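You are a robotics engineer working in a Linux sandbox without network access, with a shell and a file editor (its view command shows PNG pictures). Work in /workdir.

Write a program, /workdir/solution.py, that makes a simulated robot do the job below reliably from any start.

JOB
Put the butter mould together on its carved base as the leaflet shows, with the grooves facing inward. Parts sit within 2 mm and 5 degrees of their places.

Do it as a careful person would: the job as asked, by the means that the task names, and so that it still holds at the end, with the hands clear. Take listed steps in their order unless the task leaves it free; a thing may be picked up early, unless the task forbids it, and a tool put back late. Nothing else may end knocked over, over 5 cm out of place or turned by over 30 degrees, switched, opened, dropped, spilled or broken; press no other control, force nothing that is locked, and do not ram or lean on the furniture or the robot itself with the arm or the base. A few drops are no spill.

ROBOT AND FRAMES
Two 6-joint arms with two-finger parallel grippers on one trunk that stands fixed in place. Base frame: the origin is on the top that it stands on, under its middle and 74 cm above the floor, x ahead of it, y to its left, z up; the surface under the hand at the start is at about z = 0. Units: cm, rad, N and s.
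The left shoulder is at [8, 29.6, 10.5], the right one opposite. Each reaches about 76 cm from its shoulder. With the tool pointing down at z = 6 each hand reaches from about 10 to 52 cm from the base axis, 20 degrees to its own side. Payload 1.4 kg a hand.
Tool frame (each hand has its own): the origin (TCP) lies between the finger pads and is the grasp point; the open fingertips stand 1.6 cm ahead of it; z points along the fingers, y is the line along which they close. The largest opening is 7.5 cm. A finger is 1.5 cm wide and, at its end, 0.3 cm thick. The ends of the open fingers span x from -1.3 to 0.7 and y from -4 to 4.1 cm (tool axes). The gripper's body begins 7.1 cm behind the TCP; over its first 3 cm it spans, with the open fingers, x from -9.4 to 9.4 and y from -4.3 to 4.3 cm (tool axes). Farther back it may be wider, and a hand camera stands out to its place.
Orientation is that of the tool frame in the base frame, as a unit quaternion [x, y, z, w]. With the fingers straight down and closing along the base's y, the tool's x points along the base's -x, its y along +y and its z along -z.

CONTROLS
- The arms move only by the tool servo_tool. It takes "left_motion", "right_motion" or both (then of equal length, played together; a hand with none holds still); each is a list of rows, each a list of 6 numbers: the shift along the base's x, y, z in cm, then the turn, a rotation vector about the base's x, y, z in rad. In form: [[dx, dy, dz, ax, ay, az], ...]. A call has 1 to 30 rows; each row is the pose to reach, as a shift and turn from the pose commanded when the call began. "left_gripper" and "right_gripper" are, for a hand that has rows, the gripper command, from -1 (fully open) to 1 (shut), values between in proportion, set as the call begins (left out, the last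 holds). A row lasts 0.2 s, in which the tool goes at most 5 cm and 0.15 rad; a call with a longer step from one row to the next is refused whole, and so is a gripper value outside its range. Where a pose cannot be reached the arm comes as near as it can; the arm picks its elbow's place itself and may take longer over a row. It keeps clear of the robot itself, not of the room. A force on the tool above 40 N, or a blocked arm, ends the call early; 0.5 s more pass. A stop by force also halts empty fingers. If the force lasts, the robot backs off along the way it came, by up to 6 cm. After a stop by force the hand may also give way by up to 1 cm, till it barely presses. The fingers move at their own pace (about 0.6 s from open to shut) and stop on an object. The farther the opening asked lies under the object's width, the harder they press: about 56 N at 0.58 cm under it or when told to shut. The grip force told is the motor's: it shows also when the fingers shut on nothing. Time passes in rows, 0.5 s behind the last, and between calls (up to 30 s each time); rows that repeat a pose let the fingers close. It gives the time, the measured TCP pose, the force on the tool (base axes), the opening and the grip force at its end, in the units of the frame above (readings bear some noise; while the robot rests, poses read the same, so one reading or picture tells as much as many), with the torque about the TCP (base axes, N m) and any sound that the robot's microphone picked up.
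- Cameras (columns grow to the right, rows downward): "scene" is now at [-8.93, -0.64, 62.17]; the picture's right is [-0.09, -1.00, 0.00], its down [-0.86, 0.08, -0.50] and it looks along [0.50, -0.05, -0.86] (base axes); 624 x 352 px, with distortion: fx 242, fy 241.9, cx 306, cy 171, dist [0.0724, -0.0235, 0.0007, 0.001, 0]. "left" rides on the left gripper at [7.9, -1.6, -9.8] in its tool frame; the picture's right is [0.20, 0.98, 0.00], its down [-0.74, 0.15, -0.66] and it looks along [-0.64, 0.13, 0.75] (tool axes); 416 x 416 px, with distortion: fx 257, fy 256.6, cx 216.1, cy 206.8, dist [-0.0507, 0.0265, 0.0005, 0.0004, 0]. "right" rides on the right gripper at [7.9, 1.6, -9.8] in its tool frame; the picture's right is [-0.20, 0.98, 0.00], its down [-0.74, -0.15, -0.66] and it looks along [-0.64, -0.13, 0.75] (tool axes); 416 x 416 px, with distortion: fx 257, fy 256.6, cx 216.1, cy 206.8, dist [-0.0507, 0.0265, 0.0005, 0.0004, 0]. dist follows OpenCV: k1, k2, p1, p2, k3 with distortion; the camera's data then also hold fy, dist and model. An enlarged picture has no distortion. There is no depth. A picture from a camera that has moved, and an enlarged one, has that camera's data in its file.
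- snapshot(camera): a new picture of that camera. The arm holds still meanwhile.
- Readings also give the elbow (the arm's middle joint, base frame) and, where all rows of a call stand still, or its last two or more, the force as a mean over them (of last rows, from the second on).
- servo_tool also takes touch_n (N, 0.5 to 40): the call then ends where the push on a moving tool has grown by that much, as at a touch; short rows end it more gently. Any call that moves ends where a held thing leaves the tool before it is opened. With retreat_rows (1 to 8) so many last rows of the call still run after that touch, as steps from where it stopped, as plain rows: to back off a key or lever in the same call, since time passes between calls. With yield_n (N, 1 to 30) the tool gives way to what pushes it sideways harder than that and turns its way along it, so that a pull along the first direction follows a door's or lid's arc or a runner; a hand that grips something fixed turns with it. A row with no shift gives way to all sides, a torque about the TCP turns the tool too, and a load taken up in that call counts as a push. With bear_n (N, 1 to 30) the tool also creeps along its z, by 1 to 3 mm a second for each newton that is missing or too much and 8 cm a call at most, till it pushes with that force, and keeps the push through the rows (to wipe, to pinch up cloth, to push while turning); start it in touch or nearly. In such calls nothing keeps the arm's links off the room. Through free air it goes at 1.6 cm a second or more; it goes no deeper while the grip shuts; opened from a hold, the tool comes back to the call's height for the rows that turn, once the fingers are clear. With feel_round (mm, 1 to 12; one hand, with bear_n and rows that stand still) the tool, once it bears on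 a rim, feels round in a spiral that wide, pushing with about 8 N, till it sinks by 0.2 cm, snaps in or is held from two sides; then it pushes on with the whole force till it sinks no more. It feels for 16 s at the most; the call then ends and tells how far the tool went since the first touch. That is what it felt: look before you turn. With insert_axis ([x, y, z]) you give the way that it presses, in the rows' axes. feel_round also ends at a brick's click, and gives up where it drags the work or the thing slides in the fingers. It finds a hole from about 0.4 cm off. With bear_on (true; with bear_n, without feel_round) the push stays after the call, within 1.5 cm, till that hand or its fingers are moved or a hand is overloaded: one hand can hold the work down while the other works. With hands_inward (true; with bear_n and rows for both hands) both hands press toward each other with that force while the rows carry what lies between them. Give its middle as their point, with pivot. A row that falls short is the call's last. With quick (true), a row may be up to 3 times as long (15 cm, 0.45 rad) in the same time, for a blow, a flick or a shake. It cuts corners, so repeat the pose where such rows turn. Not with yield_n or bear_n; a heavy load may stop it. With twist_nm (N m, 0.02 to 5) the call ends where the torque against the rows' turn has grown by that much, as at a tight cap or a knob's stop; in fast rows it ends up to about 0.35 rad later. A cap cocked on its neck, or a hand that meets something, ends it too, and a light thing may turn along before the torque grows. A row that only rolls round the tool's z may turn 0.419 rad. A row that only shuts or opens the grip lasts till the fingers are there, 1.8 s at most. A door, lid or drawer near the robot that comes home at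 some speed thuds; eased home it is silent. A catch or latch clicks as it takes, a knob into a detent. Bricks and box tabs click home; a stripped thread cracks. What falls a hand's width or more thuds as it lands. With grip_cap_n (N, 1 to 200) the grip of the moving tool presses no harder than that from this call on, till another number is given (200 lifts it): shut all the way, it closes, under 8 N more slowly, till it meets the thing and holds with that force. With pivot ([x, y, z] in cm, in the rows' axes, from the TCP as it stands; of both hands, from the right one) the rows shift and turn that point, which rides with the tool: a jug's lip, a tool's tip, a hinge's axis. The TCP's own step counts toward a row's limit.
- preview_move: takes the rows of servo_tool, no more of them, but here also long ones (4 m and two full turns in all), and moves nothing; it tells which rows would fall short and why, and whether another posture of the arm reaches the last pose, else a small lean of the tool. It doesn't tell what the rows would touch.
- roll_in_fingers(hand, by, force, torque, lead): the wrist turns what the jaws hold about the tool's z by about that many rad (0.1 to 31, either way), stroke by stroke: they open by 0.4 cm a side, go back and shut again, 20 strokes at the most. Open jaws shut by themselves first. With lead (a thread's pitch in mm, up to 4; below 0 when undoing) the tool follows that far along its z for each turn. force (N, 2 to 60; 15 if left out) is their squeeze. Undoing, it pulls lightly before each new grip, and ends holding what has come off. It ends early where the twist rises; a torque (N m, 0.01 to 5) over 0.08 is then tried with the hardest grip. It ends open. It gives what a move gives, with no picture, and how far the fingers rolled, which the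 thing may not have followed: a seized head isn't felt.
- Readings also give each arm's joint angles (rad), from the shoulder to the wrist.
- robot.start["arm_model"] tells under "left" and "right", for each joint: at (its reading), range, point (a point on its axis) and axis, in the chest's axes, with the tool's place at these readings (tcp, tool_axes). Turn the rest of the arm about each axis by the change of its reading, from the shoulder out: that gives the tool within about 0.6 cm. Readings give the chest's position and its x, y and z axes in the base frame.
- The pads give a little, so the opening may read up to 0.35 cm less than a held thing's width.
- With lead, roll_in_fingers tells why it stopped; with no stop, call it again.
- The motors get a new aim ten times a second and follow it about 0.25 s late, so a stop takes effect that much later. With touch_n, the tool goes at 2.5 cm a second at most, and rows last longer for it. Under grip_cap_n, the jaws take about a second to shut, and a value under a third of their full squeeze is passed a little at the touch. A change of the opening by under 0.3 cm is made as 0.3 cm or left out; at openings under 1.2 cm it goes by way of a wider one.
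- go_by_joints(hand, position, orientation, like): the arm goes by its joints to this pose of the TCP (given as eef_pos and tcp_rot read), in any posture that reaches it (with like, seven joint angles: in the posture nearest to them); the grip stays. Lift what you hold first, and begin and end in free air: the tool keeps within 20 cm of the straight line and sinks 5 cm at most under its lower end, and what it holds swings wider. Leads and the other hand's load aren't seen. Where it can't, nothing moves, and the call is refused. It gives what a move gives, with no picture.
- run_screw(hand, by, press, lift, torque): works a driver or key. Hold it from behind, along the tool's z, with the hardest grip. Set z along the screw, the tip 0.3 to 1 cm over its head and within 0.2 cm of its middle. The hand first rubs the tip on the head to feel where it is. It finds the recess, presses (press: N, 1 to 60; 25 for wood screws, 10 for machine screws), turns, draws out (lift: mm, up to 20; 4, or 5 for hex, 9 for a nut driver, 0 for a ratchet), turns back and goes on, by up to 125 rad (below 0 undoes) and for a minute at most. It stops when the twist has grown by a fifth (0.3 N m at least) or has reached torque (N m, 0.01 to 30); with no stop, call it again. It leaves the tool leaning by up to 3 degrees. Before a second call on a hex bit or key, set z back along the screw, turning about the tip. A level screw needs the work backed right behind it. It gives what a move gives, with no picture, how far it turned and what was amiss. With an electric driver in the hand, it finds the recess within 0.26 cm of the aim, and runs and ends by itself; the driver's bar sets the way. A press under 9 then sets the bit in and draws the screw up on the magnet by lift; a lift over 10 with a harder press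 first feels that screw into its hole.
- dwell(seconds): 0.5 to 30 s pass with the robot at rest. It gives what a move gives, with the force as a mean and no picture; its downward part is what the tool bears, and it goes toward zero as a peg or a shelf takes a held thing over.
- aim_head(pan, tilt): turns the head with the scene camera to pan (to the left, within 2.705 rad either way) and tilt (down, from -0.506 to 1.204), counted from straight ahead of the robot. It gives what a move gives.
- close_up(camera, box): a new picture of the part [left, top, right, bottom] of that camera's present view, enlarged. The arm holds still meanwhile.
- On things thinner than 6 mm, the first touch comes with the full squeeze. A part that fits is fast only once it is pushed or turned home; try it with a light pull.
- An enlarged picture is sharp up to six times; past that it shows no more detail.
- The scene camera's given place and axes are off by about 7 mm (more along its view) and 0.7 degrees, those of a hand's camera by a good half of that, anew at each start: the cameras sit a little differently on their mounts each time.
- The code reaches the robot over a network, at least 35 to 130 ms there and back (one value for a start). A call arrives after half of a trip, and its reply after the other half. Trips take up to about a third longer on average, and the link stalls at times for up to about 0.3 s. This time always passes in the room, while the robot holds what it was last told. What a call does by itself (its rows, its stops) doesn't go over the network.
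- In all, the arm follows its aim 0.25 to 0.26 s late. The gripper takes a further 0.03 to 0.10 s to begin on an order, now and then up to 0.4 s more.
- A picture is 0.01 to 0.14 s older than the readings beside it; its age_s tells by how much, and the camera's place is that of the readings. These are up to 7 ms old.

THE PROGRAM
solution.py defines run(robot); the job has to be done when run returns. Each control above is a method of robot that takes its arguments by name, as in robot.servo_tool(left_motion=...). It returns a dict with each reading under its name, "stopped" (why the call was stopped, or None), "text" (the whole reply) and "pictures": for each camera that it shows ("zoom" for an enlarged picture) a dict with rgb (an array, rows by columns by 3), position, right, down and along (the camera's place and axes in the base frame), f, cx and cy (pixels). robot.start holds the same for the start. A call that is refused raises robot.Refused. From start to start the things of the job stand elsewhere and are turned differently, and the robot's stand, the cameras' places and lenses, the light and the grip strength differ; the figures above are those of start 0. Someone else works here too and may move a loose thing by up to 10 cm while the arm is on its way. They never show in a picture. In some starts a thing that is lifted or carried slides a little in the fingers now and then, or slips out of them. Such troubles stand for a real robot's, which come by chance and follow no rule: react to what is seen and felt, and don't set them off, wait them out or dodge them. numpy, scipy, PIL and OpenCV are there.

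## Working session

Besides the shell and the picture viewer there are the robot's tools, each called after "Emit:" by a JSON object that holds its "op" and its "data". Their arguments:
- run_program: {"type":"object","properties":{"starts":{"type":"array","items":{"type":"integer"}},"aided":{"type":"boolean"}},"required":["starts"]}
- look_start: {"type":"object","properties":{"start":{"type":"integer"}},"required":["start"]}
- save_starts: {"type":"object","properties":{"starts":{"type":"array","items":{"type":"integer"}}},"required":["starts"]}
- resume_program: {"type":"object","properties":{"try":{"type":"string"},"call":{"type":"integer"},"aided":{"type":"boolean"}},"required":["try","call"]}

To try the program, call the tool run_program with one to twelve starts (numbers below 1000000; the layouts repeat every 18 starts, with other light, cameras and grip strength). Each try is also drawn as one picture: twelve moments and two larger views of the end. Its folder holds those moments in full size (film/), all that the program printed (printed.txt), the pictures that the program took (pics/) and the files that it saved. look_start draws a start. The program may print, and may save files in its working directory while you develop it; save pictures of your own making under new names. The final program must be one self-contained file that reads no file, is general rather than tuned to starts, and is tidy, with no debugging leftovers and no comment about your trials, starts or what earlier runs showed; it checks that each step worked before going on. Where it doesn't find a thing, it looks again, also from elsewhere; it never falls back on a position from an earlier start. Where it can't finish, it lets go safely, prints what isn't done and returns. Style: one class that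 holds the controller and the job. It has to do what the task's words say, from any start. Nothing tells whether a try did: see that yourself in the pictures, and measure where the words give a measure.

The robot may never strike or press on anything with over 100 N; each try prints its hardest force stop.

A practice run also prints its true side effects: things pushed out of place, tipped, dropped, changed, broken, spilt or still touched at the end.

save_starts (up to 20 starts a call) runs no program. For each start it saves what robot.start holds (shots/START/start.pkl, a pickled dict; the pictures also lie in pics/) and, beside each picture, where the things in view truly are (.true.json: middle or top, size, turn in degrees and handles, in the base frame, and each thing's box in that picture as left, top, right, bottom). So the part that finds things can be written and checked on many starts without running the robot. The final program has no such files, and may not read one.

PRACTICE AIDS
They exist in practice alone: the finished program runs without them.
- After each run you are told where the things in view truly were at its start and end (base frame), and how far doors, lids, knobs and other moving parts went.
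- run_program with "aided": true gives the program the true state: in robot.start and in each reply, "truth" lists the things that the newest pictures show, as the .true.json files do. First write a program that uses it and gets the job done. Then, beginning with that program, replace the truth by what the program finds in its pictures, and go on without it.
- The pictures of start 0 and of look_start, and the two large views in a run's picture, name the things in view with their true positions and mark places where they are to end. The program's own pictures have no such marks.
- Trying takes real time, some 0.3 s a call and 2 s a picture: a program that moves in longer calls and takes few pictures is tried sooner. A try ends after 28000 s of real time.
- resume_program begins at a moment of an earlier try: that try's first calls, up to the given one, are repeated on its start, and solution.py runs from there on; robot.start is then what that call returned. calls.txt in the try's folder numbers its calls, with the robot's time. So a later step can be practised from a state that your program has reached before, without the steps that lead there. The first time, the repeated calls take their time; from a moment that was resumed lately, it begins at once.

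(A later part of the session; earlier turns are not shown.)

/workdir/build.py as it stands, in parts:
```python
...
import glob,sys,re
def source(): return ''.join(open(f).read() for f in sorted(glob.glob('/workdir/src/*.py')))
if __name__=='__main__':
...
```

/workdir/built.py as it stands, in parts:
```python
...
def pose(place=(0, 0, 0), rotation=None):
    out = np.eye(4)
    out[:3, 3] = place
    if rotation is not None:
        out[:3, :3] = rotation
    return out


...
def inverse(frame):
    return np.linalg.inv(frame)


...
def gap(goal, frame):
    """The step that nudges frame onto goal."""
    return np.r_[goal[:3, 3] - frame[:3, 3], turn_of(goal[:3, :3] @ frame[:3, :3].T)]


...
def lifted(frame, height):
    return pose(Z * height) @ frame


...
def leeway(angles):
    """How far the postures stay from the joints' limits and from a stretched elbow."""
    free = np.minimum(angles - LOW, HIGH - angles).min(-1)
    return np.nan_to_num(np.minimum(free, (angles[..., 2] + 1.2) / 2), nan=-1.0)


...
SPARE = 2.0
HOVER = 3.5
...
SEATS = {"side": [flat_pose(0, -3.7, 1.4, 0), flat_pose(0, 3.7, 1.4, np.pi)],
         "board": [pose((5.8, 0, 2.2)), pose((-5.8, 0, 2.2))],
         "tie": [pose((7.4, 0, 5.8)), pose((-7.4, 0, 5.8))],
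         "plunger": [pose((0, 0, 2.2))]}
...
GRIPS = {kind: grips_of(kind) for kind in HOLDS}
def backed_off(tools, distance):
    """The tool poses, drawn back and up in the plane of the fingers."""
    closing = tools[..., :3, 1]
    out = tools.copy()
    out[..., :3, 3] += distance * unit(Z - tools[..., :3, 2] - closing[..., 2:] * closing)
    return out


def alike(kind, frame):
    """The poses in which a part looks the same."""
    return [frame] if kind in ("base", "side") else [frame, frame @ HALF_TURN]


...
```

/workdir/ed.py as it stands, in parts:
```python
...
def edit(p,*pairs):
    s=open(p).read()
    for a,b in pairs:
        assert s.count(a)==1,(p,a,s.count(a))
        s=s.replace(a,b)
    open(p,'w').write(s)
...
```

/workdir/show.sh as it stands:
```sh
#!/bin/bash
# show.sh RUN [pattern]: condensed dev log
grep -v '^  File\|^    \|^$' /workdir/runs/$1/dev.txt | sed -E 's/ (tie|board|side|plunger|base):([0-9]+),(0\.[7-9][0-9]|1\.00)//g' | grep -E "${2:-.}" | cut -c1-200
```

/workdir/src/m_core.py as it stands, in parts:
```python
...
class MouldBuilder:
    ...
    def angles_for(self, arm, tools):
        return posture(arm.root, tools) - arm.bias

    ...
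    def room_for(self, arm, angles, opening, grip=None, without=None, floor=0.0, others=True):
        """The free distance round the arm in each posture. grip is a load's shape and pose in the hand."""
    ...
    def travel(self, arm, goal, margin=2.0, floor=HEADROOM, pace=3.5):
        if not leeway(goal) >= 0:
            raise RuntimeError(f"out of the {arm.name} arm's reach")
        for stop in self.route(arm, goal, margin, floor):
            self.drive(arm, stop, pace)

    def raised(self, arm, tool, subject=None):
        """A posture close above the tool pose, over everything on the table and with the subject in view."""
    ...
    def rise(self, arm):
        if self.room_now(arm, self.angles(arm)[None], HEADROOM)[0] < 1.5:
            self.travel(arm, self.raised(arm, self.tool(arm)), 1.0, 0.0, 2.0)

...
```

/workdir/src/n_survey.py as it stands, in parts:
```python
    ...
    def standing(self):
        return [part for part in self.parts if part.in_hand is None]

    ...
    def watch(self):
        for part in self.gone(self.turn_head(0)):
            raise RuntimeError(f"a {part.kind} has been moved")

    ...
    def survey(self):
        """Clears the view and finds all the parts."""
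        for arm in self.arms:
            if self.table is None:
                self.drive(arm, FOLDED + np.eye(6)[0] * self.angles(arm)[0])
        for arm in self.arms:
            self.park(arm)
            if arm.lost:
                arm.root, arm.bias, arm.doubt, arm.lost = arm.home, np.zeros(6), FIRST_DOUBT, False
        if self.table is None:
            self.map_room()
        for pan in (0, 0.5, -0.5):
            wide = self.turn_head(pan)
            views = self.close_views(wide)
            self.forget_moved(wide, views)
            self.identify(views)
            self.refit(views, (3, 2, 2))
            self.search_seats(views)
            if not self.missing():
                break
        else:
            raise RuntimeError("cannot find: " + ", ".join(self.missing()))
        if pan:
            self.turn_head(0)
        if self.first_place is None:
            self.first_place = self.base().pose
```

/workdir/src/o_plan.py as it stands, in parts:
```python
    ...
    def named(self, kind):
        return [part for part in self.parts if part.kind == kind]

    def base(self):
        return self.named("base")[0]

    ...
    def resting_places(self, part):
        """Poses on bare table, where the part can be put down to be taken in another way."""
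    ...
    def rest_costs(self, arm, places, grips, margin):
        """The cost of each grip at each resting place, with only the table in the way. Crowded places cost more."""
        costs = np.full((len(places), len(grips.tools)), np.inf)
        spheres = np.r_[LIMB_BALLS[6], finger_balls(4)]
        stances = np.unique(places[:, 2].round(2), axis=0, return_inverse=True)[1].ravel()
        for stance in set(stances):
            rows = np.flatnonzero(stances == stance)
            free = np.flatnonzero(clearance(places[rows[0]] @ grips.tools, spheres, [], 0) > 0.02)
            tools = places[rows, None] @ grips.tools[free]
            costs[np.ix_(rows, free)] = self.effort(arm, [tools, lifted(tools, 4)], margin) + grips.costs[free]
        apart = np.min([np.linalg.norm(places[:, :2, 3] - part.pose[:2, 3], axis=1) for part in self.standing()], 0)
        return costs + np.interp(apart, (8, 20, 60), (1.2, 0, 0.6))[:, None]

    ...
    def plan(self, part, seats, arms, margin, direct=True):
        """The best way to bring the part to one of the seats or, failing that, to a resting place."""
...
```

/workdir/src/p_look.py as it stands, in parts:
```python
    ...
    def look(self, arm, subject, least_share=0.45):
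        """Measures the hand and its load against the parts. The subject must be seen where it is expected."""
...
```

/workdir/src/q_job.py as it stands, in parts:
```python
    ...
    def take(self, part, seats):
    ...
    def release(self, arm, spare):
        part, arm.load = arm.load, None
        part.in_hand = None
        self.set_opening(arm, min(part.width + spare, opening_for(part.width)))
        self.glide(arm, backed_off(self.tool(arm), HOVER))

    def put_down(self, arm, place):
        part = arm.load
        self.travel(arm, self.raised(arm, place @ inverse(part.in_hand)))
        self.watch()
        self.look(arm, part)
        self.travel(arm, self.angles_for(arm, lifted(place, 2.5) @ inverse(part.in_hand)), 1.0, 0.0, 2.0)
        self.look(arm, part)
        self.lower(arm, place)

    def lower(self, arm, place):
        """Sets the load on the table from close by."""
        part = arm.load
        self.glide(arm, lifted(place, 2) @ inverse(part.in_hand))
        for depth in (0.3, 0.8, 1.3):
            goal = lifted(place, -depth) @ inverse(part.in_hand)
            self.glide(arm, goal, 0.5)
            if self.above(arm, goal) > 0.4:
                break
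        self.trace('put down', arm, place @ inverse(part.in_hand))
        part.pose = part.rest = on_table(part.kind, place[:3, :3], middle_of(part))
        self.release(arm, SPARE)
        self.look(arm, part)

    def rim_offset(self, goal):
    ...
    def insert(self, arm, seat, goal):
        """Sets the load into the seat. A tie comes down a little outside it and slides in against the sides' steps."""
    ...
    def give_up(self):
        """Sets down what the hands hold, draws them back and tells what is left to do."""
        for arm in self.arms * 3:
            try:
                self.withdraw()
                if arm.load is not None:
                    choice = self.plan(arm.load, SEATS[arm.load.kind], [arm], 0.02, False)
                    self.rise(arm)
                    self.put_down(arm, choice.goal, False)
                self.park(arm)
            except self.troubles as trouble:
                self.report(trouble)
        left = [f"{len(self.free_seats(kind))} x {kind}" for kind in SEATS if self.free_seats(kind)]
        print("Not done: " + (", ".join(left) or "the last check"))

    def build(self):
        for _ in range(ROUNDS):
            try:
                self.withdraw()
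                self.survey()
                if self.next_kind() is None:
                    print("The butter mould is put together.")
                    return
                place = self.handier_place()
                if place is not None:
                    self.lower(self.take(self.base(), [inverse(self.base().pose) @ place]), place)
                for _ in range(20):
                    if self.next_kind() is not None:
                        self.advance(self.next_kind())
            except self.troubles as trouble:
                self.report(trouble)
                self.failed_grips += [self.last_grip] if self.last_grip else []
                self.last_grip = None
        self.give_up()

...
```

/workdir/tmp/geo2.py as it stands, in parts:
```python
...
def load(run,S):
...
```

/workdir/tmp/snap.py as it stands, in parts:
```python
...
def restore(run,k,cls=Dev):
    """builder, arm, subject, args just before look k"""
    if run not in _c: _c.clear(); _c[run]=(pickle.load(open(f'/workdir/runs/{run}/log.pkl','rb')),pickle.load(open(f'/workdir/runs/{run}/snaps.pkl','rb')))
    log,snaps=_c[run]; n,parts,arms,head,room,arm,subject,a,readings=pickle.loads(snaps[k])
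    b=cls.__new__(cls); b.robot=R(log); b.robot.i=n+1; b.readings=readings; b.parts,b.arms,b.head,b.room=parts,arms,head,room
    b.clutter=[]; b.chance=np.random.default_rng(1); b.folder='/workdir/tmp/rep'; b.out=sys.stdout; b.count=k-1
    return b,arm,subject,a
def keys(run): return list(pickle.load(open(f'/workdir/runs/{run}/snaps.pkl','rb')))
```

```bash
cd /workdir && cat > tmp/e101.py <<'EOF'
import sys; sys.path.insert(0,'/workdir')
from ed import *
edit('src/q_job.py',
('''    def put_down(self, arm, place):
        part = arm.load
        self.travel(arm, self.raised(arm, place @ inverse(part.in_hand)))
        self.watch()
        self.look(arm, part)
        self.travel(arm, self.angles_for(arm, lifted(place, 2.5) @ inverse(part.in_hand)), 1.0, 0.0, 2.0)
        self.look(arm, part)
        self.lower(arm, place)
''','''    def put_down(self, arm, place):
        part = arm.load
        self.travel(arm, self.raised(arm, place @ inverse(part.in_hand)))
        self.watch()
        self.look(arm, part)
        self.travel(arm, self.angles_for(arm, lifted(place, 2.5) @ inverse(part.in_hand)), 1.0, 0.0, 2.0)
        self.look(arm, part)
        self.lower(arm, place)
        self.look(arm, part)

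    def let_go(self, arm):
        """Sets the load down on free table, by the arm's readings alone."""
        part, places = arm.load, self.resting_places(arm.load)
        grip = Record(tools=inverse(part.in_hand)[None], costs=np.zeros(1))
        place = places[self.rest_costs(arm, places, grip, 0.02).argmin()]
        self.rise(arm)
        self.travel(arm, self.raised(arm, place @ inverse(part.in_hand)))
        self.lower(arm, place)
'''),
('''        self.release(arm, SPARE)
        self.look(arm, part)
''','''        self.release(arm, SPARE)
'''),
('''                    choice = self.plan(arm.load, SEATS[arm.load.kind], [arm], 0.02, False)
                    self.rise(arm)
                    self.put_down(arm, choice.goal, False)
''','''                    self.let_go(arm)
'''),
('''                if place is not None:
                    self.lower(self.take(self.base(), [inverse(self.base().pose) @ place]), place)
''','''                if place is not None:
                    arm = self.take(self.base(), [inverse(self.base().pose) @ place])
                    self.lower(arm, place)
                    self.look(arm, self.base())
'''),
)
edit('src/o_plan.py',
('for part in self.standing()], 0)\n        return costs +','for part in self.parts], 0)\n        return costs +'))
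edit('src/n_survey.py',
('''        else:
            raise RuntimeError("cannot find: "''','''        else:
            self.riders = self.riders[:-1]
            raise RuntimeError("cannot find: "'''))
EOF
python3 tmp/e101.py && python3 build.py Dev && python3 -c "import built" && python3 --version && cat tmp/t_plan.py tmp/t_base2.py tmp/t_gone.py tmp/snap.py dev.py; nproc
```

```text
Python 3.13.15
import sys; sys.path.insert(0,'/workdir')
from dev import *
G=load_src(); globals().update(G)
np.set_printoptions(precision=2,suppress=True,linewidth=170)
LAY=pickle.load(open('tmp/layouts.pkl','rb'))
print({k:len(g.tools) for k,g in GRIPS.items()})
def setup(s):
    d=glob.glob(f'runs/00[89]_start{s}')
    d=d[0] if d else 'runs/009_start0' 
    log=pickle.load(open(d+'/log.pkl','rb')); r=Replay(log); b=MouldBuilder(r)
    r.i=[e[0] for e in log].index('aim_head'); b.readings=log[r.i-1][2]
    b.map_room()
    b.parts=truth_of(LAY[s],G)
    if not glob.glob(f'runs/00[89]_start{s}'):
        o=[o for o in LAY[s] if 'leaflet' in o['name']][0]
        b.room=[t for t in b.room if t.pose[2,2]>.99]
        f=flat_pose(*o['centre'][:2],0,np.radians(o['yaw']))@pose((0,-9.3,0))
        b.room.append(block(f @ pose(rotation=turn(X * -27 * DEG)), (-22, 22, -1, 25, -12, 31)))
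        b.bare=b.table.copy()
    return b
for s in map(int,sys.argv[1:] or range(18)):
    b=setup(s); t=time.time(); out=[]
    for kind in SEATS:
        free=list(SEATS[kind])
        for part in b.named(kind):
            for n in range(4):
                o=b.plan(part,free,b.arms,.07); tw=np.degrees(gap(o.tool,part.pose@o.grip)[5])
                z=o.grip[:3,2]; 
                out.append(f"{kind[:2]}:{o.arm.name[0]}{o.cost:.1f}/{np.degrees(np.arccos(-z[2])):.0f}"+(f'~{tw:.0f}' if abs(tw)>1 else '')+('' if o.seat is not None else f'>({o.goal[0,3]:.0f},{o.goal[1,3]:.0f})'))
                if o.cost==np.inf: break
                part.pose=part.rest=o.goal if o.seat is None else b.base().pose@o.goal
                if o.seat is not None:
                    free=[f for f in free if f is not o.seat]; break
    print(s,round(time.time()-t,1),' '.join(out))
import sys; sys.argv=sys.argv[:1]+['x']; src=open('/workdir/tmp/t_plan.py').read().split('for s in map')[0]; exec(src)
for s in range(18):
    b=setup(s); base=b.base(); b.first_place=base.pose; t=time.time(); pl=b.handier_place(); out=[]
    if pl is not None:
        o=b.plan(base,[inverse(base.pose)@pl],b.arms,.07); out.append(f"BASE {gap(pl,base.pose)[[0,1,5]]} {o.arm.name[0]}{o.cost:.1f}/{np.degrees(np.arccos(-o.grip[2,2])):.0f} op{o.opening:.1f}"); base.pose=base.rest=pl
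    while b.next_kind():
        kind=b.next_kind(); part,seats=b.choose(kind); o=b.plan(part,seats,b.arms,.07)
        if o.cost==np.inf: out.append(kind+' INF'); break
        tw=np.degrees(gap(o.tool,part.pose@o.grip)[5])
        out.append(f"{kind[:2]}:{o.arm.name[0]}{o.cost:.1f}/{np.degrees(np.arccos(min(1,-o.grip[2,2]))):.0f}"+(f'~{tw:.0f}' if abs(tw)>1 else '')+('' if o.seat is not None else f'>({o.goal[0,3]:.0f},{o.goal[1,3]:.0f})'))
        part.pose=part.rest=o.goal if o.seat is None else base.pose@o.goal
        if o.seat is not None: part.seat=o.seat; part.on_base=True
    print(s,round(time.time()-t),' '.join(out))
import sys; sys.path.insert(0,'/workdir')
from dev import *
G=load_src(); globals().update(G)
np.set_printoptions(precision=2,suppress=True,linewidth=170)
LAY=pickle.load(open('tmp/layouts.pkl','rb'))
for d in sorted(glob.glob('runs/00[89]_start*')):
    s=int(d.split('start')[1])
    log=pickle.load(open(d+'/log.pkl','rb')); r=Replay(log); b=MouldBuilder(r)
    r.i=[e[0] for e in log].index('aim_head'); b.readings=log[r.i-1][2]
    b.map_room()
    views=[b.scene_view(e[2]['pictures']['zoom']) for e in log[r.i:]]
    t=time.time(); b.identify(views); t=time.time()-t
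    res=b.refit(views,(3,2,2))
    C=compare(G,b.parts,truth_of(LAY[s],G)); w=b.head.wide
    table = np.hypot(w.red, w.yellow) < 0.11
    print(s,'t',round(t,1),b.missing(),'spread',np.abs(C-C.mean(0)).max(0)[[0,1,5]],'share',min(round(support(res,[p])[1],2) for p in b.parts),'table',np.array([table[silhouette(w,[p])>0].mean() for p in b.parts]).max().round(2),
      'empty',np.array([table[silhouette(w,[new_part(p.kind,pose((-6,0,0))@p.pose)])>0].mean() for p in b.parts]))
import sys; sys.path.insert(0,'/workdir')
from dev import *
load_src()
from harness import *
class R(Replay): replay=True
_c={}
def restore(run,k,cls=Dev):
    """builder, arm, subject, args just before look k"""
    if run not in _c: _c.clear(); _c[run]=(pickle.load(open(f'/workdir/runs/{run}/log.pkl','rb')),pickle.load(open(f'/workdir/runs/{run}/snaps.pkl','rb')))
    log,snaps=_c[run]; n,parts,arms,head,room,arm,subject,a,readings=pickle.loads(snaps[k])
    b=cls.__new__(cls); b.robot=R(log); b.robot.i=n+1; b.readings=readings; b.parts,b.arms,b.head,b.room=parts,arms,head,room
    b.clutter=[]; b.chance=np.random.default_rng(1); b.folder='/workdir/tmp/rep'; b.out=sys.stdout; b.count=k-1
    return b,arm,subject,a
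def keys(run): return list(pickle.load(open(f'/workdir/runs/{run}/snaps.pkl','rb')))
import sys,pickle,json,time,glob,os
sys.path.insert(0,'/workdir')
from mont import mont
def load_src(names=None):
    import build,importlib
    open('/workdir/built.py','w').write(build.source())
    import built
    return vars(built)
def draw(G,view,things,scale=2,marks=None):
    import cv2,numpy as np
    im=cv2.resize(view.rgb,None,fx=scale,fy=scale,interpolation=cv2.INTER_CUBIC)
    if marks is None:
        if not things: return im
        m=G['outline'](view,things,4)
        for p in m.pixels: cv2.circle(im,tuple(np.round(((p+.5)*scale-.5)*8).astype(int)),4,(0,255,255),-1,cv2.LINE_AA,3)
    else:
        for p,o,me in zip(marks.pixels,marks.open,marks.met):
            c=(90,90,255) if not o else (0,255,0) if me else (255,0,0)
            cv2.circle(im,tuple(np.round(((p+.5)*scale-.5)*8).astype(int)),8,c,-1,cv2.LINE_AA,3)
    return im
class Replay:
    def __init__(s,log): s.log=log; s.i=1; s.start=log[0][2]; s.Refused=KeyError
    def __getattr__(s,n):
        def f(**kw):
            e=s.log[s.i]; assert e[0]==n,(s.i,e[0],n); s.i+=1; return e[2]
        return f
def truth_of(layout,G):
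    import numpy as np
    return [G['new_part'](o['name'].split()[-1],G['flat_pose'](*o['centre'][:2],0,np.radians(o['yaw']))) for o in layout if o['name'].split()[-1] in G['SHAPES']]
def compare(G,parts,truth):
    import numpy as np
    out=[]
    for p in parts:
        t=min((t for t in truth if t.kind==p.kind),key=lambda t:np.linalg.norm(t.pose[:3,3]-p.pose[:3,3]))
        g=min((G['gap'](p.pose,t.pose@G['flat_pose'](0,0,0,a)) for a in((0,) if p.kind=='side' else(0,np.pi))),key=lambda g:np.linalg.norm(g[3:]))
        out.append(np.r_[g[:3],np.degrees(g[3:])])
    return np.array(out)
2
```

```bash
cd /workdir && (timeout 550 python3 tmp/t_base2.py > tmp/o1.txt 2>&1 &  timeout 550 python3 tmp/t_gone.py 2>&1 | cut -c1-130 > tmp/o2.txt; wait); cat tmp/o1.txt tmp/o2.txt
```

```text
{'base': 36, 'side': 274, 'board': 517, 'tie': 744, 'plunger': 778}
0 14 si:r0.0/0 si:r0.1/7 bo:r0.4/15 bo:r0.5/7 ti:r1.2/8 ti:r10.3/38~-55 pl:r0.5/15
1 13 si:l0.9/22 si:l8.3/30>(44,50) si:l0.3/7 bo:l0.1/7 bo:l0.1/7 ti:l0.9/0 ti:l1.0/8 pl:l2.5/38
2 12 si:r0.0/0 si:r0.1/0 bo:r0.1/7 bo:r0.7/8 ti:r1.0/8 ti:r6.3/23~-20 pl:r0.7/15
3 14 si:r0.1/0 si:r0.1/8 bo:r0.2/7 bo:r1.6/22 ti:r8.1/38~20 ti:r12.0/45>(14,-2) ti:r0.9/0 pl:r0.9/15
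4 11 si:r0.0/0 si:r0.0/0 bo:r0.1/7 bo:r0.5/15 ti:r0.9/0 ti:r3.3/38 pl:r0.5/15
5 12 si:r0.6/15 si:r0.8/8 bo:r0.4/15 bo:r1.6/30 ti:r1.0/8 ti:r16.5/45~40>(53,-42) ti:r1.7/23 pl:l3.3/38
6 14 si:r0.0/0 si:r2.4/7 bo:r0.4/7 bo:r0.7/7 ti:r1.0/0 ti:r10.1/22~-55 pl:l0.9/23
7 12 BASE [ 0.    2.   -0.17] l0.8/0 op7.0 si:l0.9/22 si:l11.7/30>(16,-10) si:l0.5/8 bo:l0.3/7 bo:l1.7/15 ti:l1.0/7 ti:l1.8/22 pl:l0.4/15
8 12 BASE [-1.8  -3.12  0.17] r0.9/8 op7.0 si:r0.1/7 si:r0.4/15 bo:r0.4/7 bo:r1.7/15 ti:r1.7/23 ti:r1.8/23 pl:r0.5/15
9 13 si:r0.0/0 si:r1.6/22 bo:r0.4/15 bo:r0.4/15 ti:r1.1/8 ti:r1.6/15 pl:r0.7/15
10 14 si:r0.0/0 si:r0.0/0 bo:r0.1/7 bo:r0.2/7 ti:r1.2/0 ti:r1.9/23 pl:r0.9/22
11 11 si:r0.0/0 si:r0.2/8 bo:r0.1/7 bo:r6.0/30~-20 ti:r1.0/7 ti:r3.5/38 pl:r0.4/15
12 13 si:l1.8/30 si:l5.4/0~20 bo:l0.2/7 bo:l0.9/22 ti:l1.0/7 ti:l1.7/23 pl:l2.5/38
13 14 si:r0.0/0 si:r0.0/0 bo:r0.5/7 bo:r5.6/22 ti:r1.6/8 ti:r2.8/30 pl:r0.6/15
14 17 BASE [-1.8  -3.12  0.35] r0.8/0 op7.0 si:r0.1/7 si:r0.1/8 bo:r0.1/7 bo:r1.0/22 ti:r1.7/22 ti:r8.2/38~20 pl:r0.4/15
15 16 si:r0.0/0 si:r0.1/7 bo:r0.1/7 bo:r0.4/15 ti:r2.8/30 ti:r11.0/52>(12,11) ti:r1.0/8 pl:r0.4/15
16 15 si:l1.6/30 si:l7.3/0~40 bo:l0.4/15 bo:l0.8/15 ti:l1.5/15 ti:l1.7/7 pl:l1.6/30
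17 16 BASE [-1.   -1.73  0.35] r0.9/8 op7.0 si:r0.1/7 si:r5.3/23~20 bo:r0.3/7 bo:r2.5/38 ti:r1.8/23 ti:r13.4/45>(40,-40) ti:r1.8/23 pl:r0.4/15
3 t 10.8 [] spread [0.56 0.26 0.42] share 0.8 table 0.07 empty [0.44 0.72 0.77 0.77 0.59 1.   0.8  0.53]
7 t 12.6 [] spread [0.24 0.21 0.66] share 0.9 table 0.06 empty [0.37 1.   0.99 1.   0.78 0.75 0.88 0.71]
9 t 12.3 [] spread [0.11 0.04 0.37] share 0.74 table 0.03 empty [0.33 0.98 0.56 0.47 1.   0.83 0.33 0.67]
0 t 11.9 [] spread [0.14 0.14 0.17] share 0.93 table 0.04 empty [0.34 0.67 1.   0.58 1.   0.78 0.9  1.  ]
1 t 10.3 [] spread [0.16 0.21 0.65] share 0.92 table 0.03 empty [0.47 1.   0.75 1.   1.   0.57 1.   0.52]
11 t 13.4 [] spread [0.14 0.08 0.52] share 0.75 table 0.06 empty [0.4  1.   0.94 0.7  0.25 0.53 0.59 0.68]
12 t 11.1 [] spread [0.27 0.19 0.56] share 0.78 table 0.04 empty [0.34 0.95 1.   0.93 0.81 0.36 1.   0.95]
16 t 10.3 [] spread [0.27 0.29 0.57] share 0.89 table 0.11 empty [0.41 1.   1.   1.   0.92 0.53 0.64 1.  ]
2 t 10.8 [] spread [0.61 0.34 0.56] share 0.92 table 0.07 empty [0.45 0.99 0.98 0.91 0.48 0.9  0.79 0.86]
4 t 9.2 [] spread [0.13 0.13 1.17] share 0.85 table 0.07 empty [0.49 0.8  0.81 0.59 0.94 0.76 0.55 0.59]
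6 t 13.6 [] spread [0.21 0.17 0.37] share 0.87 table 0.03 empty [0.4  0.82 0.67 0.97 1.   0.58 0.96 0.83]
```

Emit:
{"op": "run_program", "data": {"starts": [67,69,70,71]}}

```text
start 67: the program ran to its end; ended at 342 s after 257 calls; force stops 0; side effects: none; picture: runs/016_start67/film.png
truly, at the start (base frame, cm): carved mould base middle [36.3, -24.2, 1.1], turned -176.0 degrees; grooved mould side middle [12.3, -15.1, 3.1], turned -43.0 degrees; mould end board middle [49.2, -33.6, 2.7], turned -33.0 degrees; brass tie middle [57.1, -19.1, 1.3], turned -22.0 degrees; grooved mould side middle [21.9, 1.0, 3.1], turned -38.0 degrees; mould end board middle [58.6, -35.2, 2.7], turned -30.0 degrees; brass tie middle [37.6, -2.7, 1.3], turned 46.0 degrees; butter plunger middle [25.6, 10.7, 4.2], turned -34.0 degrees; coarse salt crock middle [21.2, 45.3, 6.0], turned -30.0 degrees; butter mould leaflet middle [59.5, 6.0, 13.3], turned -46.0 degrees
truly, at the end (base frame, cm): carved mould base middle [36.3, -24.2, 1.1], turned -176.0 degrees; grooved mould side middle [36.1, -20.5, 4.5], turned -176.0 degrees; mould end board middle [42.1, -23.9, 4.9], turned 4.0 degrees; brass tie middle [57.1, -19.1, 1.3], turned -22.0 degrees; grooved mould side middle [36.6, -27.9, 4.5], turned 4.0 degrees; mould end board middle [30.5, -24.6, 4.9], turned 4.0 degrees; brass tie middle [29.0, -24.7, 7.1], turned -177.0 degrees; butter plunger middle [25.6, 10.7, 4.2], turned -34.0 degrees; coarse salt crock middle [21.2, 45.3, 6.0], turned -30.0 degrees
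191 no way to take the tie
197 no way to take the tie
202 no way to take the tie
207 no way to take the tie
212 no way to take the tie
217 no way to take the tie
222 no way to take the tie
227 no way to take the tie
232 no way to take the tie
237 no way to take the tie
242 no way to take the tie
247 no way to take the tie
252 no way to take the tie
257 no way to take the tie
Not done: 1 x tie, 1 x plunger
calls 258 real 425 cpu 78 seated 5

start 69: the program ran to its end; ended at 520 s after 351 calls; force stops 0; side effects: none; picture: runs/016_start69/film.png
truly, at the start (base frame, cm): carved mould base middle [37.8, -15.7, 1.1], turned 150.0 degrees; grooved mould side middle [13.4, -7.4, 3.1], turned -35.0 degrees; mould end board middle [50.6, -28.9, 2.7], turned -84.0 degrees; brass tie middle [71.2, -26.7, 1.3], turned 63.0 degrees; grooved mould side middle [19.7, 1.8, 3.1], turned -36.0 degrees; mould end board middle [39.9, -37.6, 2.7], turned -72.0 degrees; brass tie middle [60.6, -34.8, 1.3], turned -139.0 degrees; butter plunger middle [31.9, 5.5, 4.2], turned -25.0 degrees; coarse salt crock middle [21.2, 45.3, 6.0], turned -30.0 degrees; butter mould leaflet middle [56.7, 6.8, 13.3], turned -41.0 degrees
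truly, at the end (base frame, cm): carved mould base middle [37.8, -15.7, 1.1], turned 150.0 degrees; grooved mould side middle [36.0, -18.9, 4.5], turned -30.0 degrees; mould end board middle [42.8, -18.6, 4.9], turned -30.0 degrees; brass tie middle [31.3, -12.0, 7.1], turned 150.0 degrees; grooved mould side middle [39.7, -12.5, 4.5], turned 150.0 degrees; mould end board middle [32.8, -12.8, 4.9], turned -30.0 degrees; brass tie middle [44.2, -19.4, 7.1], turned -30.0 degrees; butter plunger middle [37.8, -15.6, 6.4], turned -30.0 degrees; coarse salt crock middle [21.2, 45.3, 6.0], turned -30.0 degrees
223 the tie slipped out of the fingers
303 the plunger slipped out of the fingers
The butter mould is put together.
calls 352 real 559 cpu 68 seated 7

start 70: the program ran to its end; ended at 383 s after 265 calls; force stops 0; side effects: none; picture: runs/016_start70/film.png
truly, at the start (base frame, cm): carved mould base middle [41.6, 10.4, 1.1], turned -88.0 degrees; grooved mould side middle [42.8, 45.0, 3.1], turned -134.0 degrees; mould end board middle [19.6, 10.4, 2.7], turned -155.0 degrees; brass tie middle [24.1, 27.5, 1.3], turned -93.0 degrees; grooved mould side middle [56.9, 35.2, 3.1], turned -123.0 degrees; mould end board middle [29.6, -0.6, 2.7], turned -145.0 degrees; brass tie middle [12.9, -0.7, 1.3], turned 158.0 degrees; butter plunger middle [59.7, 21.2, 4.2], turned 157.0 degrees; glazed butter bowl middle [23.5, -43.3, 3.6], turned 135.0 degrees; butter mould leaflet middle [60.2, -5.8, 13.3], turned -135.0 degrees
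truly, at the end (base frame, cm): carved mould base middle [41.6, 10.5, 1.1], turned -88.0 degrees; grooved mould side middle [37.9, 10.3, 4.5], turned -88.0 degrees; mould end board middle [41.8, 4.6, 4.9], turned -88.0 degrees; brass tie middle [41.2, 17.9, 7.1], turned -88.0 degrees; grooved mould side middle [45.3, 10.6, 4.5], turned 93.0 degrees; mould end board middle [41.3, 16.3, 4.9], turned -87.0 degrees; brass tie middle [41.9, 3.1, 7.1], turned -88.0 degrees; butter plunger middle [41.6, 10.4, 6.4], turned 92.0 degrees; glazed butter bowl middle [23.5, -43.3, 3.6], turned 135.0 degrees
The butter mould is put together.
calls 266 real 433 cpu 55 seated 7

start 71: the program ran to its end; ended at 439 s after 309 calls; force stops 0; side effects: none; picture: runs/016_start71/film.png
truly, at the start (base frame, cm): carved mould base middle [43.1, -11.7, 1.1], turned 33.0 degrees; grooved mould side middle [15.3, -14.1, 3.1], turned -31.0 degrees; mould end board middle [42.8, -32.9, 2.7], turned -39.0 degrees; brass tie middle [55.3, -17.7, 1.3], turned 159.0 degrees; grooved mould side middle [30.3, 10.9, 3.1], turned -22.0 degrees; mould end board middle [60.5, -36.1, 2.7], turned -56.0 degrees; brass tie middle [73.6, -30.9, 1.3], turned 68.0 degrees; butter plunger middle [26.2, -26.2, 4.2], turned 96.0 degrees; coarse salt crock middle [21.2, 45.3, 6.0], turned -30.0 degrees; butter mould leaflet middle [63.7, 2.2, 13.3], turned -44.0 degrees
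truly, at the end (base frame, cm): carved mould base middle [41.8, -13.5, 1.1], turned 53.0 degrees; grooved mould side middle [38.9, -11.3, 4.5], turned -127.0 degrees; mould end board middle [38.4, -18.1, 4.9], turned -127.0 degrees; brass tie middle [46.4, -7.6, 7.1], turned 54.0 degrees; grooved mould side middle [44.8, -15.7, 4.5], turned 53.0 degrees; mould end board middle [45.4, -8.9, 4.9], turned -127.0 degrees; brass tie middle [37.4, -19.4, 7.1], turned 53.0 degrees; butter plunger middle [41.9, -13.5, 6.4], turned 53.0 degrees; coarse salt crock middle [21.2, 45.3, 6.0], turned -30.0 degrees
The butter mould is put together.
calls 310 real 477 cpu 62 seated 7
```

```bash
cd /workdir && ./show.sh 016_start67 'plan|survey|TROUBLE' | head -40; ./show.sh 016_start69 | sed -n '/plan tie/,$p' | grep -v look | head -70
```

```text
17 14s survey: base(38.2,-24.2,1.1) tie(59.1,-19.0,1.3) board(51.2,-33.7,2.7) board(60.7,-35.2,2.7) side(23.7,1.1,3.1) tie(39.4,-2.6,1.3) plunger(27.4,10.8,4.2) side(14.1,-15.0,3.1)
17 14s plan side at [23.75  1.12] n=1 right cost 0.1 slant 8 twist 0 pad [0. 0. 5.] -> seat [ 0.  -3.7  1.4]
17 14s plan side at [23.75  1.12] n=1 right cost 0.1 slant 7 twist 0 pad [0. 0. 5.] -> seat [0.  3.7 1.4]
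17 14s plan side at [ 14.09 -15.03] n=1 right cost 0.1 slant 0 twist 0 pad [0. 0. 5.] -> seat [ 0.  -3.7  1.4]
17 14s plan side at [ 14.09 -15.03] n=1 right cost 0.1 slant 7 twist 0 pad [0. 0. 5.] -> seat [0.  3.7 1.4]
17 14s plan side at [ 14.09 -15.03] n=1 right cost 0.1 slant 7 twist 0 pad [0. 0. 5.] -> seat [0.  3.7 1.4]
22 44s plan side at [ 14.06 -15.03] n=1 right cost 0.1 slant 7 twist 0 pad [0. 0. 5.] -> seat [0.  3.7 1.4]
30 58s plan side at [ 14.1  -15.14] n=1 right cost 0.1 slant 7 twist -0 pad [-0.  0.  5.] -> seat [0.  3.7 1.4]
50 86s plan side at [23.83  1.13] n=1 right cost 0.2 slant 8 twist 0 pad [0. 0. 5.] -> seat [ 0.  -3.7  1.4]
55 92s plan side at [23.81  1.16] n=1 right cost 0.2 slant 8 twist 0 pad [0. 0. 5.] -> seat [ 0.  -3.7  1.4]
63 107s plan side at [23.39  0.9 ] n=1 right cost 0.1 slant 8 twist 0 pad [0. 0. 5.] -> seat [ 0.  -3.7  1.4]
83 134s plan board at [ 51.04 -33.59] n=1 right cost 5.5 slant 15 twist 0 pad [ 0.  -1.5  4.4] -> seat [5.8 0.  2.2]
83 134s plan board at [ 51.04 -33.59] n=1 right cost 1.3 slant 15 twist 0 pad [0.  0.  4.4] -> seat [-5.8  0.   2.2]
83 134s plan board at [ 60.66 -35.13] n=1 right cost 13.5 slant 45 twist 0 pad [0.  0.  4.4] -> rest [ 28.5 -45.   -0. ]
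83 134s plan board at [ 60.66 -35.13] n=1 right cost 8.4 slant 30 twist -40 pad [0.  0.  4.4] -> seat [-5.8  0.   2.2]
83 134s plan board at [ 51.04 -33.59] n=1 right cost 5.5 slant 15 twist 0 pad [ 0.  -1.5  4.4] -> seat [5.8 0.  2.2]
88 146s plan board at [ 51.09 -33.58] n=1 right cost 3.2 slant 15 twist 0 pad [0.  0.  4.4] -> seat [5.8 0.  2.2]
96 158s plan board at [ 50.84 -33.51] n=1 right cost 2.8 slant 15 twist -0 pad [ 0.  -0.   4.4] -> seat [5.8 0.  2.2]
119 189s plan board at [ 60.72 -35.37] n=1 right cost 8.4 slant 30 twist -40 pad [0.  0.  4.4] -> seat [-5.8  0.   2.2]
125 198s plan board at [ 60.66 -35.25] n=1 right cost 8.5 slant 30 twist -40 pad [0.  0.  4.4] -> seat [-5.8  0.   2.2]
133 212s plan board at [ 60.45 -35.15] n=1 right cost 2.4 slant 30 twist 0 pad [0.  0.  4.4] -> seat [-5.8  0.   2.2]
156 243s plan tie none
156 243s plan tie at [ 59.02 -19.05] n=1 right cost 6.0 slant 30 twist 0 pad [0.  0.  2.6] -> seat [-7.4  0.   5.8]
156 243s plan tie none
156 243s plan tie at [39.44 -2.54] n=1 right cost 1.7 slant 8 twist 0 pad [0.  0.  2.4] -> seat [-7.4  0.   5.8]
156 243s plan tie at [39.44 -2.54] n=1 right cost 1.7 slant 8 twist 0 pad [0.  0.  2.4] -> seat [-7.4  0.   5.8]
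161 254s plan tie at [39.48 -2.43] n=1 right cost 1.6 slant 8 twist 0 pad [0.  0.  2.4] -> seat [-7.4  0.   5.8]
169 267s plan tie at [39.18 -2.51] n=1 right cost 0.9 slant 8 twist 0 pad [ 0.  -0.   2.4] -> seat [-7.4  0.   5.8]
191 303s plan tie none
191 303s TROUBLE no way to take the tie
197 308s survey: base(38.2,-24.3,1.1) tie(59.1,-19.0,1.3) board(44.1,-23.9,5.0)S board(32.4,-24.8,4.9)S side(38.4,-28.0,4.6)S tie(30.8,-24.8,7.0)S plunger(27.2,10.9,4.2) side(38.0,-20.5,4.6)S
197 308s plan tie none
197 308s TROUBLE no way to take the tie
202 308s survey: base(38.2,-24.3,1.1) tie(59.1,-19.0,1.3) board(44.1,-23.9,5.0)S board(32.4,-24.8,4.9)S side(38.4,-27.9,4.6)S tie(30.8,-24.8,7.0)S plunger(27.2,10.9,4.2) side(38.0,-20.5,4.6)S
202 308s plan tie none
202 308s TROUBLE no way to take the tie
207 308s survey: base(38.2,-24.3,1.1) tie(59.1,-19.0,1.3) board(44.1,-23.9,5.0)S board(32.4,-24.7,4.9)S side(38.4,-27.9,4.6)S tie(30.8,-24.8,7.0)S plunger(27.2,10.9,4.2) side(38.0,-20.5,4.6)S
207 308s plan tie none
207 308s TROUBLE no way to take the tie
212 308s survey: base(38.2,-24.3,1.1) tie(59.1,-19.0,1.3) board(44.1,-23.9,5.0)S board(32.4,-24.7,4.9)S side(38.4,-27.9,4.6)S tie(30.8,-24.8,7.0)S plunger(27.2,10.9,4.2) side(38.0,-20.5,4.6)S
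177 268s plan tie at [ 61.28 -36.22] n=1 right cost 2.5 slant 30 twist 0 pad [0.  0.  2.2] -> seat [7.4 0.  5.8]
177 268s plan tie at [ 61.28 -36.22] n=1 right cost 2.5 slant 30 twist 0 pad [0.  0.  2.2] -> seat [-7.4  0.   5.8]
177 268s plan tie at [ 71.98 -28.02] n=1 right cost 10.7 slant 52 twist 0 pad [0.  0.  2.6] -> rest [ 30.5 -39.5  -0. ]
177 268s plan tie at [ 71.98 -28.02] n=1 right cost 10.8 slant 52 twist 0 pad [0.  0.  2.6] -> rest [13. 10. -0.]
177 268s plan tie at [ 61.28 -36.22] n=1 right cost 2.5 slant 30 twist 0 pad [0.  0.  2.2] -> seat [-7.4  0.   5.8]
182 279s plan tie at [ 61.24 -36.24] n=1 right cost 2.5 slant 30 twist 0 pad [0.  0.  2.2] -> seat [-7.4  0.   5.8]
188 290s at grip [-0.1 -0.1 -3.7 | 0.27 0.42 0.10] F [1.2, -0.1, -0.8] w 3.11
190 292s plan tie at [ 60.99 -36.12] n=1 right cost 1.8 slant 30 twist 0 pad [0.  0.  2.2] -> seat [-7.4  0.   5.8]
202 310s hover seen [-0.6 1.6 -1.2 | 0.50 -0.05 -0.13] F [-0.1, 0.2, -2.3] w 1.0
203 315s entered [0.1 0.1 -1.6 | -0.08 -0.03 0.33] F [-2.6, -0.8, -2.2] w 1.0
207 320s down seen [-0.5 0.1 1.6 | -0.02 0.75 -0.15] F [1.1, 0.2, 0.3] w 1.0
211 323s seat tie 119 0.98 [-0.7 0.0 0.2 | 1.06 0.77 -0.06]
211 323s plan tie at [ 71.77 -28.06] n=1 right cost 10.6 slant 52 twist 0 pad [0.  0.  2.6] -> rest [ 29. -39.  -0.]
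215 329s plan tie at [ 71.63 -28.08] n=1 right cost 10.5 slant 52 twist 0 pad [0.  0.  2.6] -> rest [ 30. -39.  -0.]
221 340s at grip [0.0 -1.1 1.6 | 0.25 0.08 -0.05] F [-3.1, -1.4, -1.0] w 3.09
223 343s TROUBLE the tie slipped out of the fingers
231 350s survey: base(38.4,-16.9,1.1) board(33.3,-14.0,5.1)S side(40.3,-13.7,4.6)S plunger(32.5,4.3,4.2) board(43.4,-20.0,5.0)S tie(44.9,-20.7,7.1)S side(36.5,-20.1,4.6)S tie(70.9,-28.1,1.3)
231 350s plan tie at [ 70.94 -28.12] n=1 right cost 11.3 slant 45 twist 0 pad [0.  3.8 1.9] -> rest [ 32.  -39.5  -0. ]
235 358s plan tie at [ 70.91 -28.11] n=1 right cost 11.3 slant 45 twist 0 pad [0.  3.8 1.9] -> rest [ 29. -40.  -0.]
241 369s at grip [0.7 -0.5 2.2 | -0.16 -0.08 0.00] F [0.9, 0.2, 1.1] w 3.04
243 371s plan tie at [ 70.56 -28.18] n=1 right cost 8.5 slant 45 twist -0 pad [0.  3.8 1.9] -> rest [ 29.  -39.5  -0. ]
253 383s put down [-2.1 -1.1 4.3 | -0.08 0.76 -0.12] F [0.1, 0.0, 3.9] w 1.05
257 387s plan tie at [ 29.32 -39.65] n=1 right cost 0.9 slant 0 twist 0 pad [0.  0.  2.2] -> seat [7.4 0.  5.8]
262 393s plan tie at [ 29.28 -39.49] n=1 right cost 0.9 slant 0 twist 0 pad [0.  0.  2.2] -> seat [7.4 0.  5.8]
268 403s at grip [1.0 -0.2 3.3 | -0.10 -0.10 -0.12] F [0.4, 0.4, -0.4] w 3.15
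270 406s plan tie at [ 29.36 -39.42] n=1 right cost 0.5 slant 0 twist 0 pad [0.  0.  2.2] -> seat [7.4 0.  5.8]
282 423s hover seen [0.5 1.0 0.0 | 0.33 -0.01 0.15] F [0.2, 0.6, -1.1] w 1.04
283 428s entered [-0.3 -0.6 -0.6 | -0.19 -0.26 -0.02] F [0.4, 0.0, -1.9] w 1.04
287 433s down seen [0.6 0.7 1.4 | -0.11 -0.20 -0.04] F [0.0, 0.5, 1.3] w 1.04
291 436s seat tie 117 0.99 [0.0 -0.1 0.5 | 0.70 0.52 -0.09]
291 436s plan plunger at [32.5   4.26] n=1 right cost 0.4 slant 15 twist 0 pad [0.  0.  7.1] -> seat [0.  0.  2.2]
295 441s plan plunger at [32.49  4.32] n=1 right cost 0.4 slant 15 twist 0 pad [0.  0.  7.1] -> seat [0.  0.  2.2]
301 453s at grip [1.0 -0.9 3.1 | -0.08 -0.07 -0.03] F [-0.7, 0.8, 0.5] w 5.03
303 457s TROUBLE the plunger slipped out of the fingers
310 463s survey: base(38.4,-16.9,1.1) board(33.5,-14.1,5.1)S side(40.4,-13.8,4.6)S board(43.4,-20.0,5.0)S tie(44.9,-20.8,7.1)S side(36.6,-20.1,4.7)S tie(32.0,-13.3,7.1)S plunger(32.5,4.1,4.2)
310 463s plan plunger at [32.48  4.12] n=1 right cost 0.4 slant 15 twist 0 pad [0.  0.  7.1] -> seat [0.  0.  2.2]
314 471s plan plunger at [32.3   4.21] n=1 right cost 0.4 slant 15 twist 0 pad [0.  0.  7.1] -> seat [0.  0.  2.2]
320 481s at grip [-0.3 -0.5 -0.5 | -0.08 0.11 0.08] F [-1.2, 0.0, -0.1] w 4.98
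322 484s plan plunger at [32.08  3.93] n=1 right cost 0.3 slant 15 twist -0 pad [0.  0.  7.1] -> seat [0.  0.  2.2]
334 500s hover seen [-0.4 -1.1 -1.9 | -0.05 0.10 -0.19] F [1.7, -0.1, 0.4] w 2.86
335 505s entered [-0.1 0.2 -0.2 | -0.02 -0.06 0.17] F [-1.6, 0.2, -1.2] w 2.86
341 511s down seen [-0.4 -0.4 1.5 | 0.11 0.02 -0.43] F [0.0, -0.3, 0.7] w 2.86
345 514s seat plunger 65 0.89 [-0.6 -0.4 0.6 | 0.39 -0.03 -0.10]
351 519s survey: base(38.4,-16.9,1.1) board(33.4,-14.0,5.1)S side(40.3,-13.8,4.6)S board(43.4,-20.0,5.0)S tie(44.8,-20.8,7.1)S side(36.5,-20.1,4.7)S tie(32.0,-13.2,7.1)S plunger(38.4,-16.9,6.5)S
```

View /workdir/runs/016_start67/film.png

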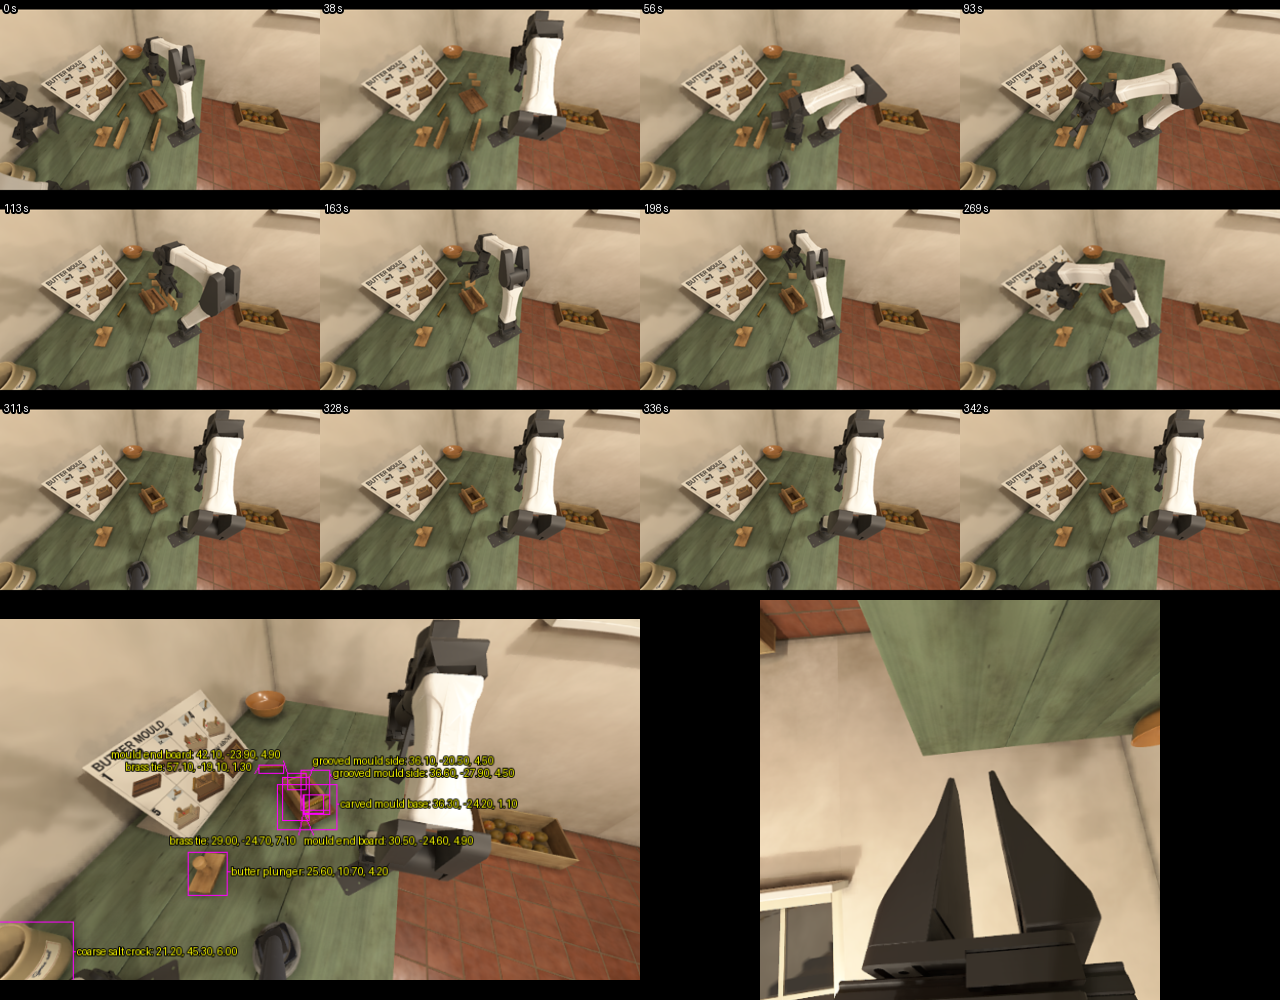

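```bash
cd /workdir && cat > tmp/t67.py <<'EOF'
exec(open('/workdir/tmp/snap.py').read())
run='016_start67'; ks=keys(run)
b,arm,subject,a=restore(run,ks[-1]); b.failed_grips=[]
print(gap(arm.root,arm.home),arm.bias)
part=[p for p in b.named('tie') if p.seat is None][0]; g=GRIPS['tie']
seat=SEATS['tie'][0]
for same in alike('tie',seat):
    tools=lifted(b.base().pose@same,.1)@g.tools
    sl=np.degrees(np.arccos(-g.tools[:,2,2].clip(-1,1)))
    L=np.array([leeway(b.angles_for(arm,t)) for t in (tools,backed_off(tools,HOVER),lifted(tools,1.9))])
    room=np.array([b.room_for(arm,np.nan_to_num(b.angles_for(arm,t)),1.7,without=part,others=False) for t in (tools,backed_off(tools,HOVER),lifted(tools,1.9))])
    for i in np.argsort(-L.min(0))[:400]:
        if sl[i]<64 and L[:,i].min()>-0.02 and g.costs[i]<.9: print(round(sl[i]),g.pads[i],L[:,i],room[:,i],b.angles_for(arm,tools[i]))
EOF
python3 tmp/t67.py | head -30
```

```text
[ 0.28  0.2  -0.11  0.   -0.02  0.  ] [-0.    0.02 -0.01 -0.05 -0.02 -0.02]
15 [0.  0.  2.2] [0.2  0.06 0.13] [0.02 3.2  1.63] [-0.07  0.52 -0.18  1.34  0.27  1.45]
22 [0.  0.  2.2] [0.2  0.05 0.13] [0.02 3.09 1.56] [-0.12  0.55 -0.18  1.34  0.4   1.39]
7 [0.  0.  2.2] [0.2  0.05 0.12] [0.02 3.31 1.71] [-0.02  0.5  -0.19  1.34  0.15  1.5 ]
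15 [0.  0.  2.4] [0.19 0.05 0.12] [0.02 3.4  1.83] [-0.07  0.52 -0.19  1.34  0.27  1.45]
22 [0.  0.  2.4] [0.19 0.05 0.12] [0.02 3.29 1.76] [-0.12  0.55 -0.19  1.35  0.4   1.39]
7 [0.  0.  2.4] [0.19 0.05 0.11] [0.03 3.51 1.91] [-0.02  0.5  -0.2   1.35  0.15  1.5 ]
15 [0.  0.  2.6] [0.19 0.04 0.11] [0.14 3.6  2.03] [-0.07  0.52 -0.2   1.35  0.27  1.45]
0 [0.  0.  2.2] [0.18 0.04 0.11] [0.02 3.41 1.81] [ 0.04  0.49 -0.21  1.35  0.02  1.56]
30 [0.  0.  2.2] [0.18 0.04 0.11] [-0.06  2.98  1.5 ] [-0.16  0.59 -0.18  1.35  0.52  1.33]
22 [0.  0.  2.6] [0.18 0.04 0.11] [0.07 3.49 1.96] [-0.12  0.55 -0.19  1.35  0.4   1.39]
7 [0.  0.  2.6] [0.18 0.04 0.1 ] [0.22 3.71 2.11] [-0.02  0.5  -0.21  1.36  0.15  1.5 ]
15 [0.  0.  2.2] [0.18 0.04 0.11] [0.02 3.21 1.64] [ 0.15  0.49 -0.23  1.35  0.28 -1.47]
7 [0.  0.  2.2] [0.18 0.03 0.1 ] [0.02 3.31 1.72] [ 0.2   0.5  -0.24  1.36  0.15 -1.41]
0 [0.  0.  2.4] [0.17 0.03 0.1 ] [0.11 3.61 2.01] [ 0.04  0.49 -0.22  1.36  0.02  1.56]
30 [0.  0.  2.4] [0.18 0.03 0.11] [0.02 3.18 1.7 ] [-0.16  0.59 -0.19  1.36  0.52  1.33]
22 [0.  0.  2.2] [0.18 0.03 0.1 ] [0.02 3.11 1.58] [ 0.09  0.49 -0.22  1.36  0.41 -1.53]
15 [0.  0.  2.4] [0.17 0.03 0.1 ] [0.02 3.41 1.84] [ 0.15  0.49 -0.24  1.36  0.28 -1.47]
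7 [0.  0.  2.4] [0.17 0.03 0.09] [0.04 3.51 1.92] [ 0.2   0.5  -0.25  1.37  0.15 -1.41]
30 [0.  0.  2.6] [0.17 0.02 0.1 ] [0.03 3.38 1.9 ] [-0.16  0.59 -0.19  1.37  0.52  1.33]
0 [0.  0.  2.6] [0.17 0.02 0.09] [0.31 3.81 2.21] [ 0.04  0.49 -0.22  1.37  0.02  1.56]
0 [0.  0.  2.2] [0.17 0.02 0.09] [0.02 3.41 1.81] [ 0.26  0.53 -0.26  1.37  0.02 -1.36]
22 [0.  0.  2.4] [0.17 0.02 0.09] [0.02 3.31 1.78] [ 0.09  0.49 -0.23  1.37  0.41 -1.53]
15 [0.  0.  2.6] [0.17 0.02 0.09] [0.15 3.61 2.04] [ 0.15  0.49 -0.24  1.37  0.28 -1.47]
7 [0.  0.  2.6] [0.16 0.02 0.08] [0.22 3.71 2.12] [ 0.2   0.5  -0.26  1.37  0.15 -1.41]
8 [0.  0.  2.2] [0.16 0.02 0.08] [0.02 3.31 1.72] [ 0.1   0.49 -0.23  1.38 -0.11  1.62]
0 [0.  0.  2.4] [0.16 0.01 0.08] [0.11 3.61 2.01] [ 0.26  0.53 -0.27  1.38  0.02 -1.36]
22 [0.  0.  2.6] [0.16 0.01 0.09] [0.09 3.51 1.98] [ 0.09  0.49 -0.23  1.37  0.41 -1.53]
38 [0.  0.  2.2] [0.16 0.01 0.09] [-0.18  2.87  1.45] [-0.2   0.64 -0.19  1.38  0.64  1.26]
30 [0.  0.  2.2] [0.16 0.01 0.09] [0.02 3.01 1.52] [ 0.03  0.5  -0.22  1.37  0.54 -1.59]
```

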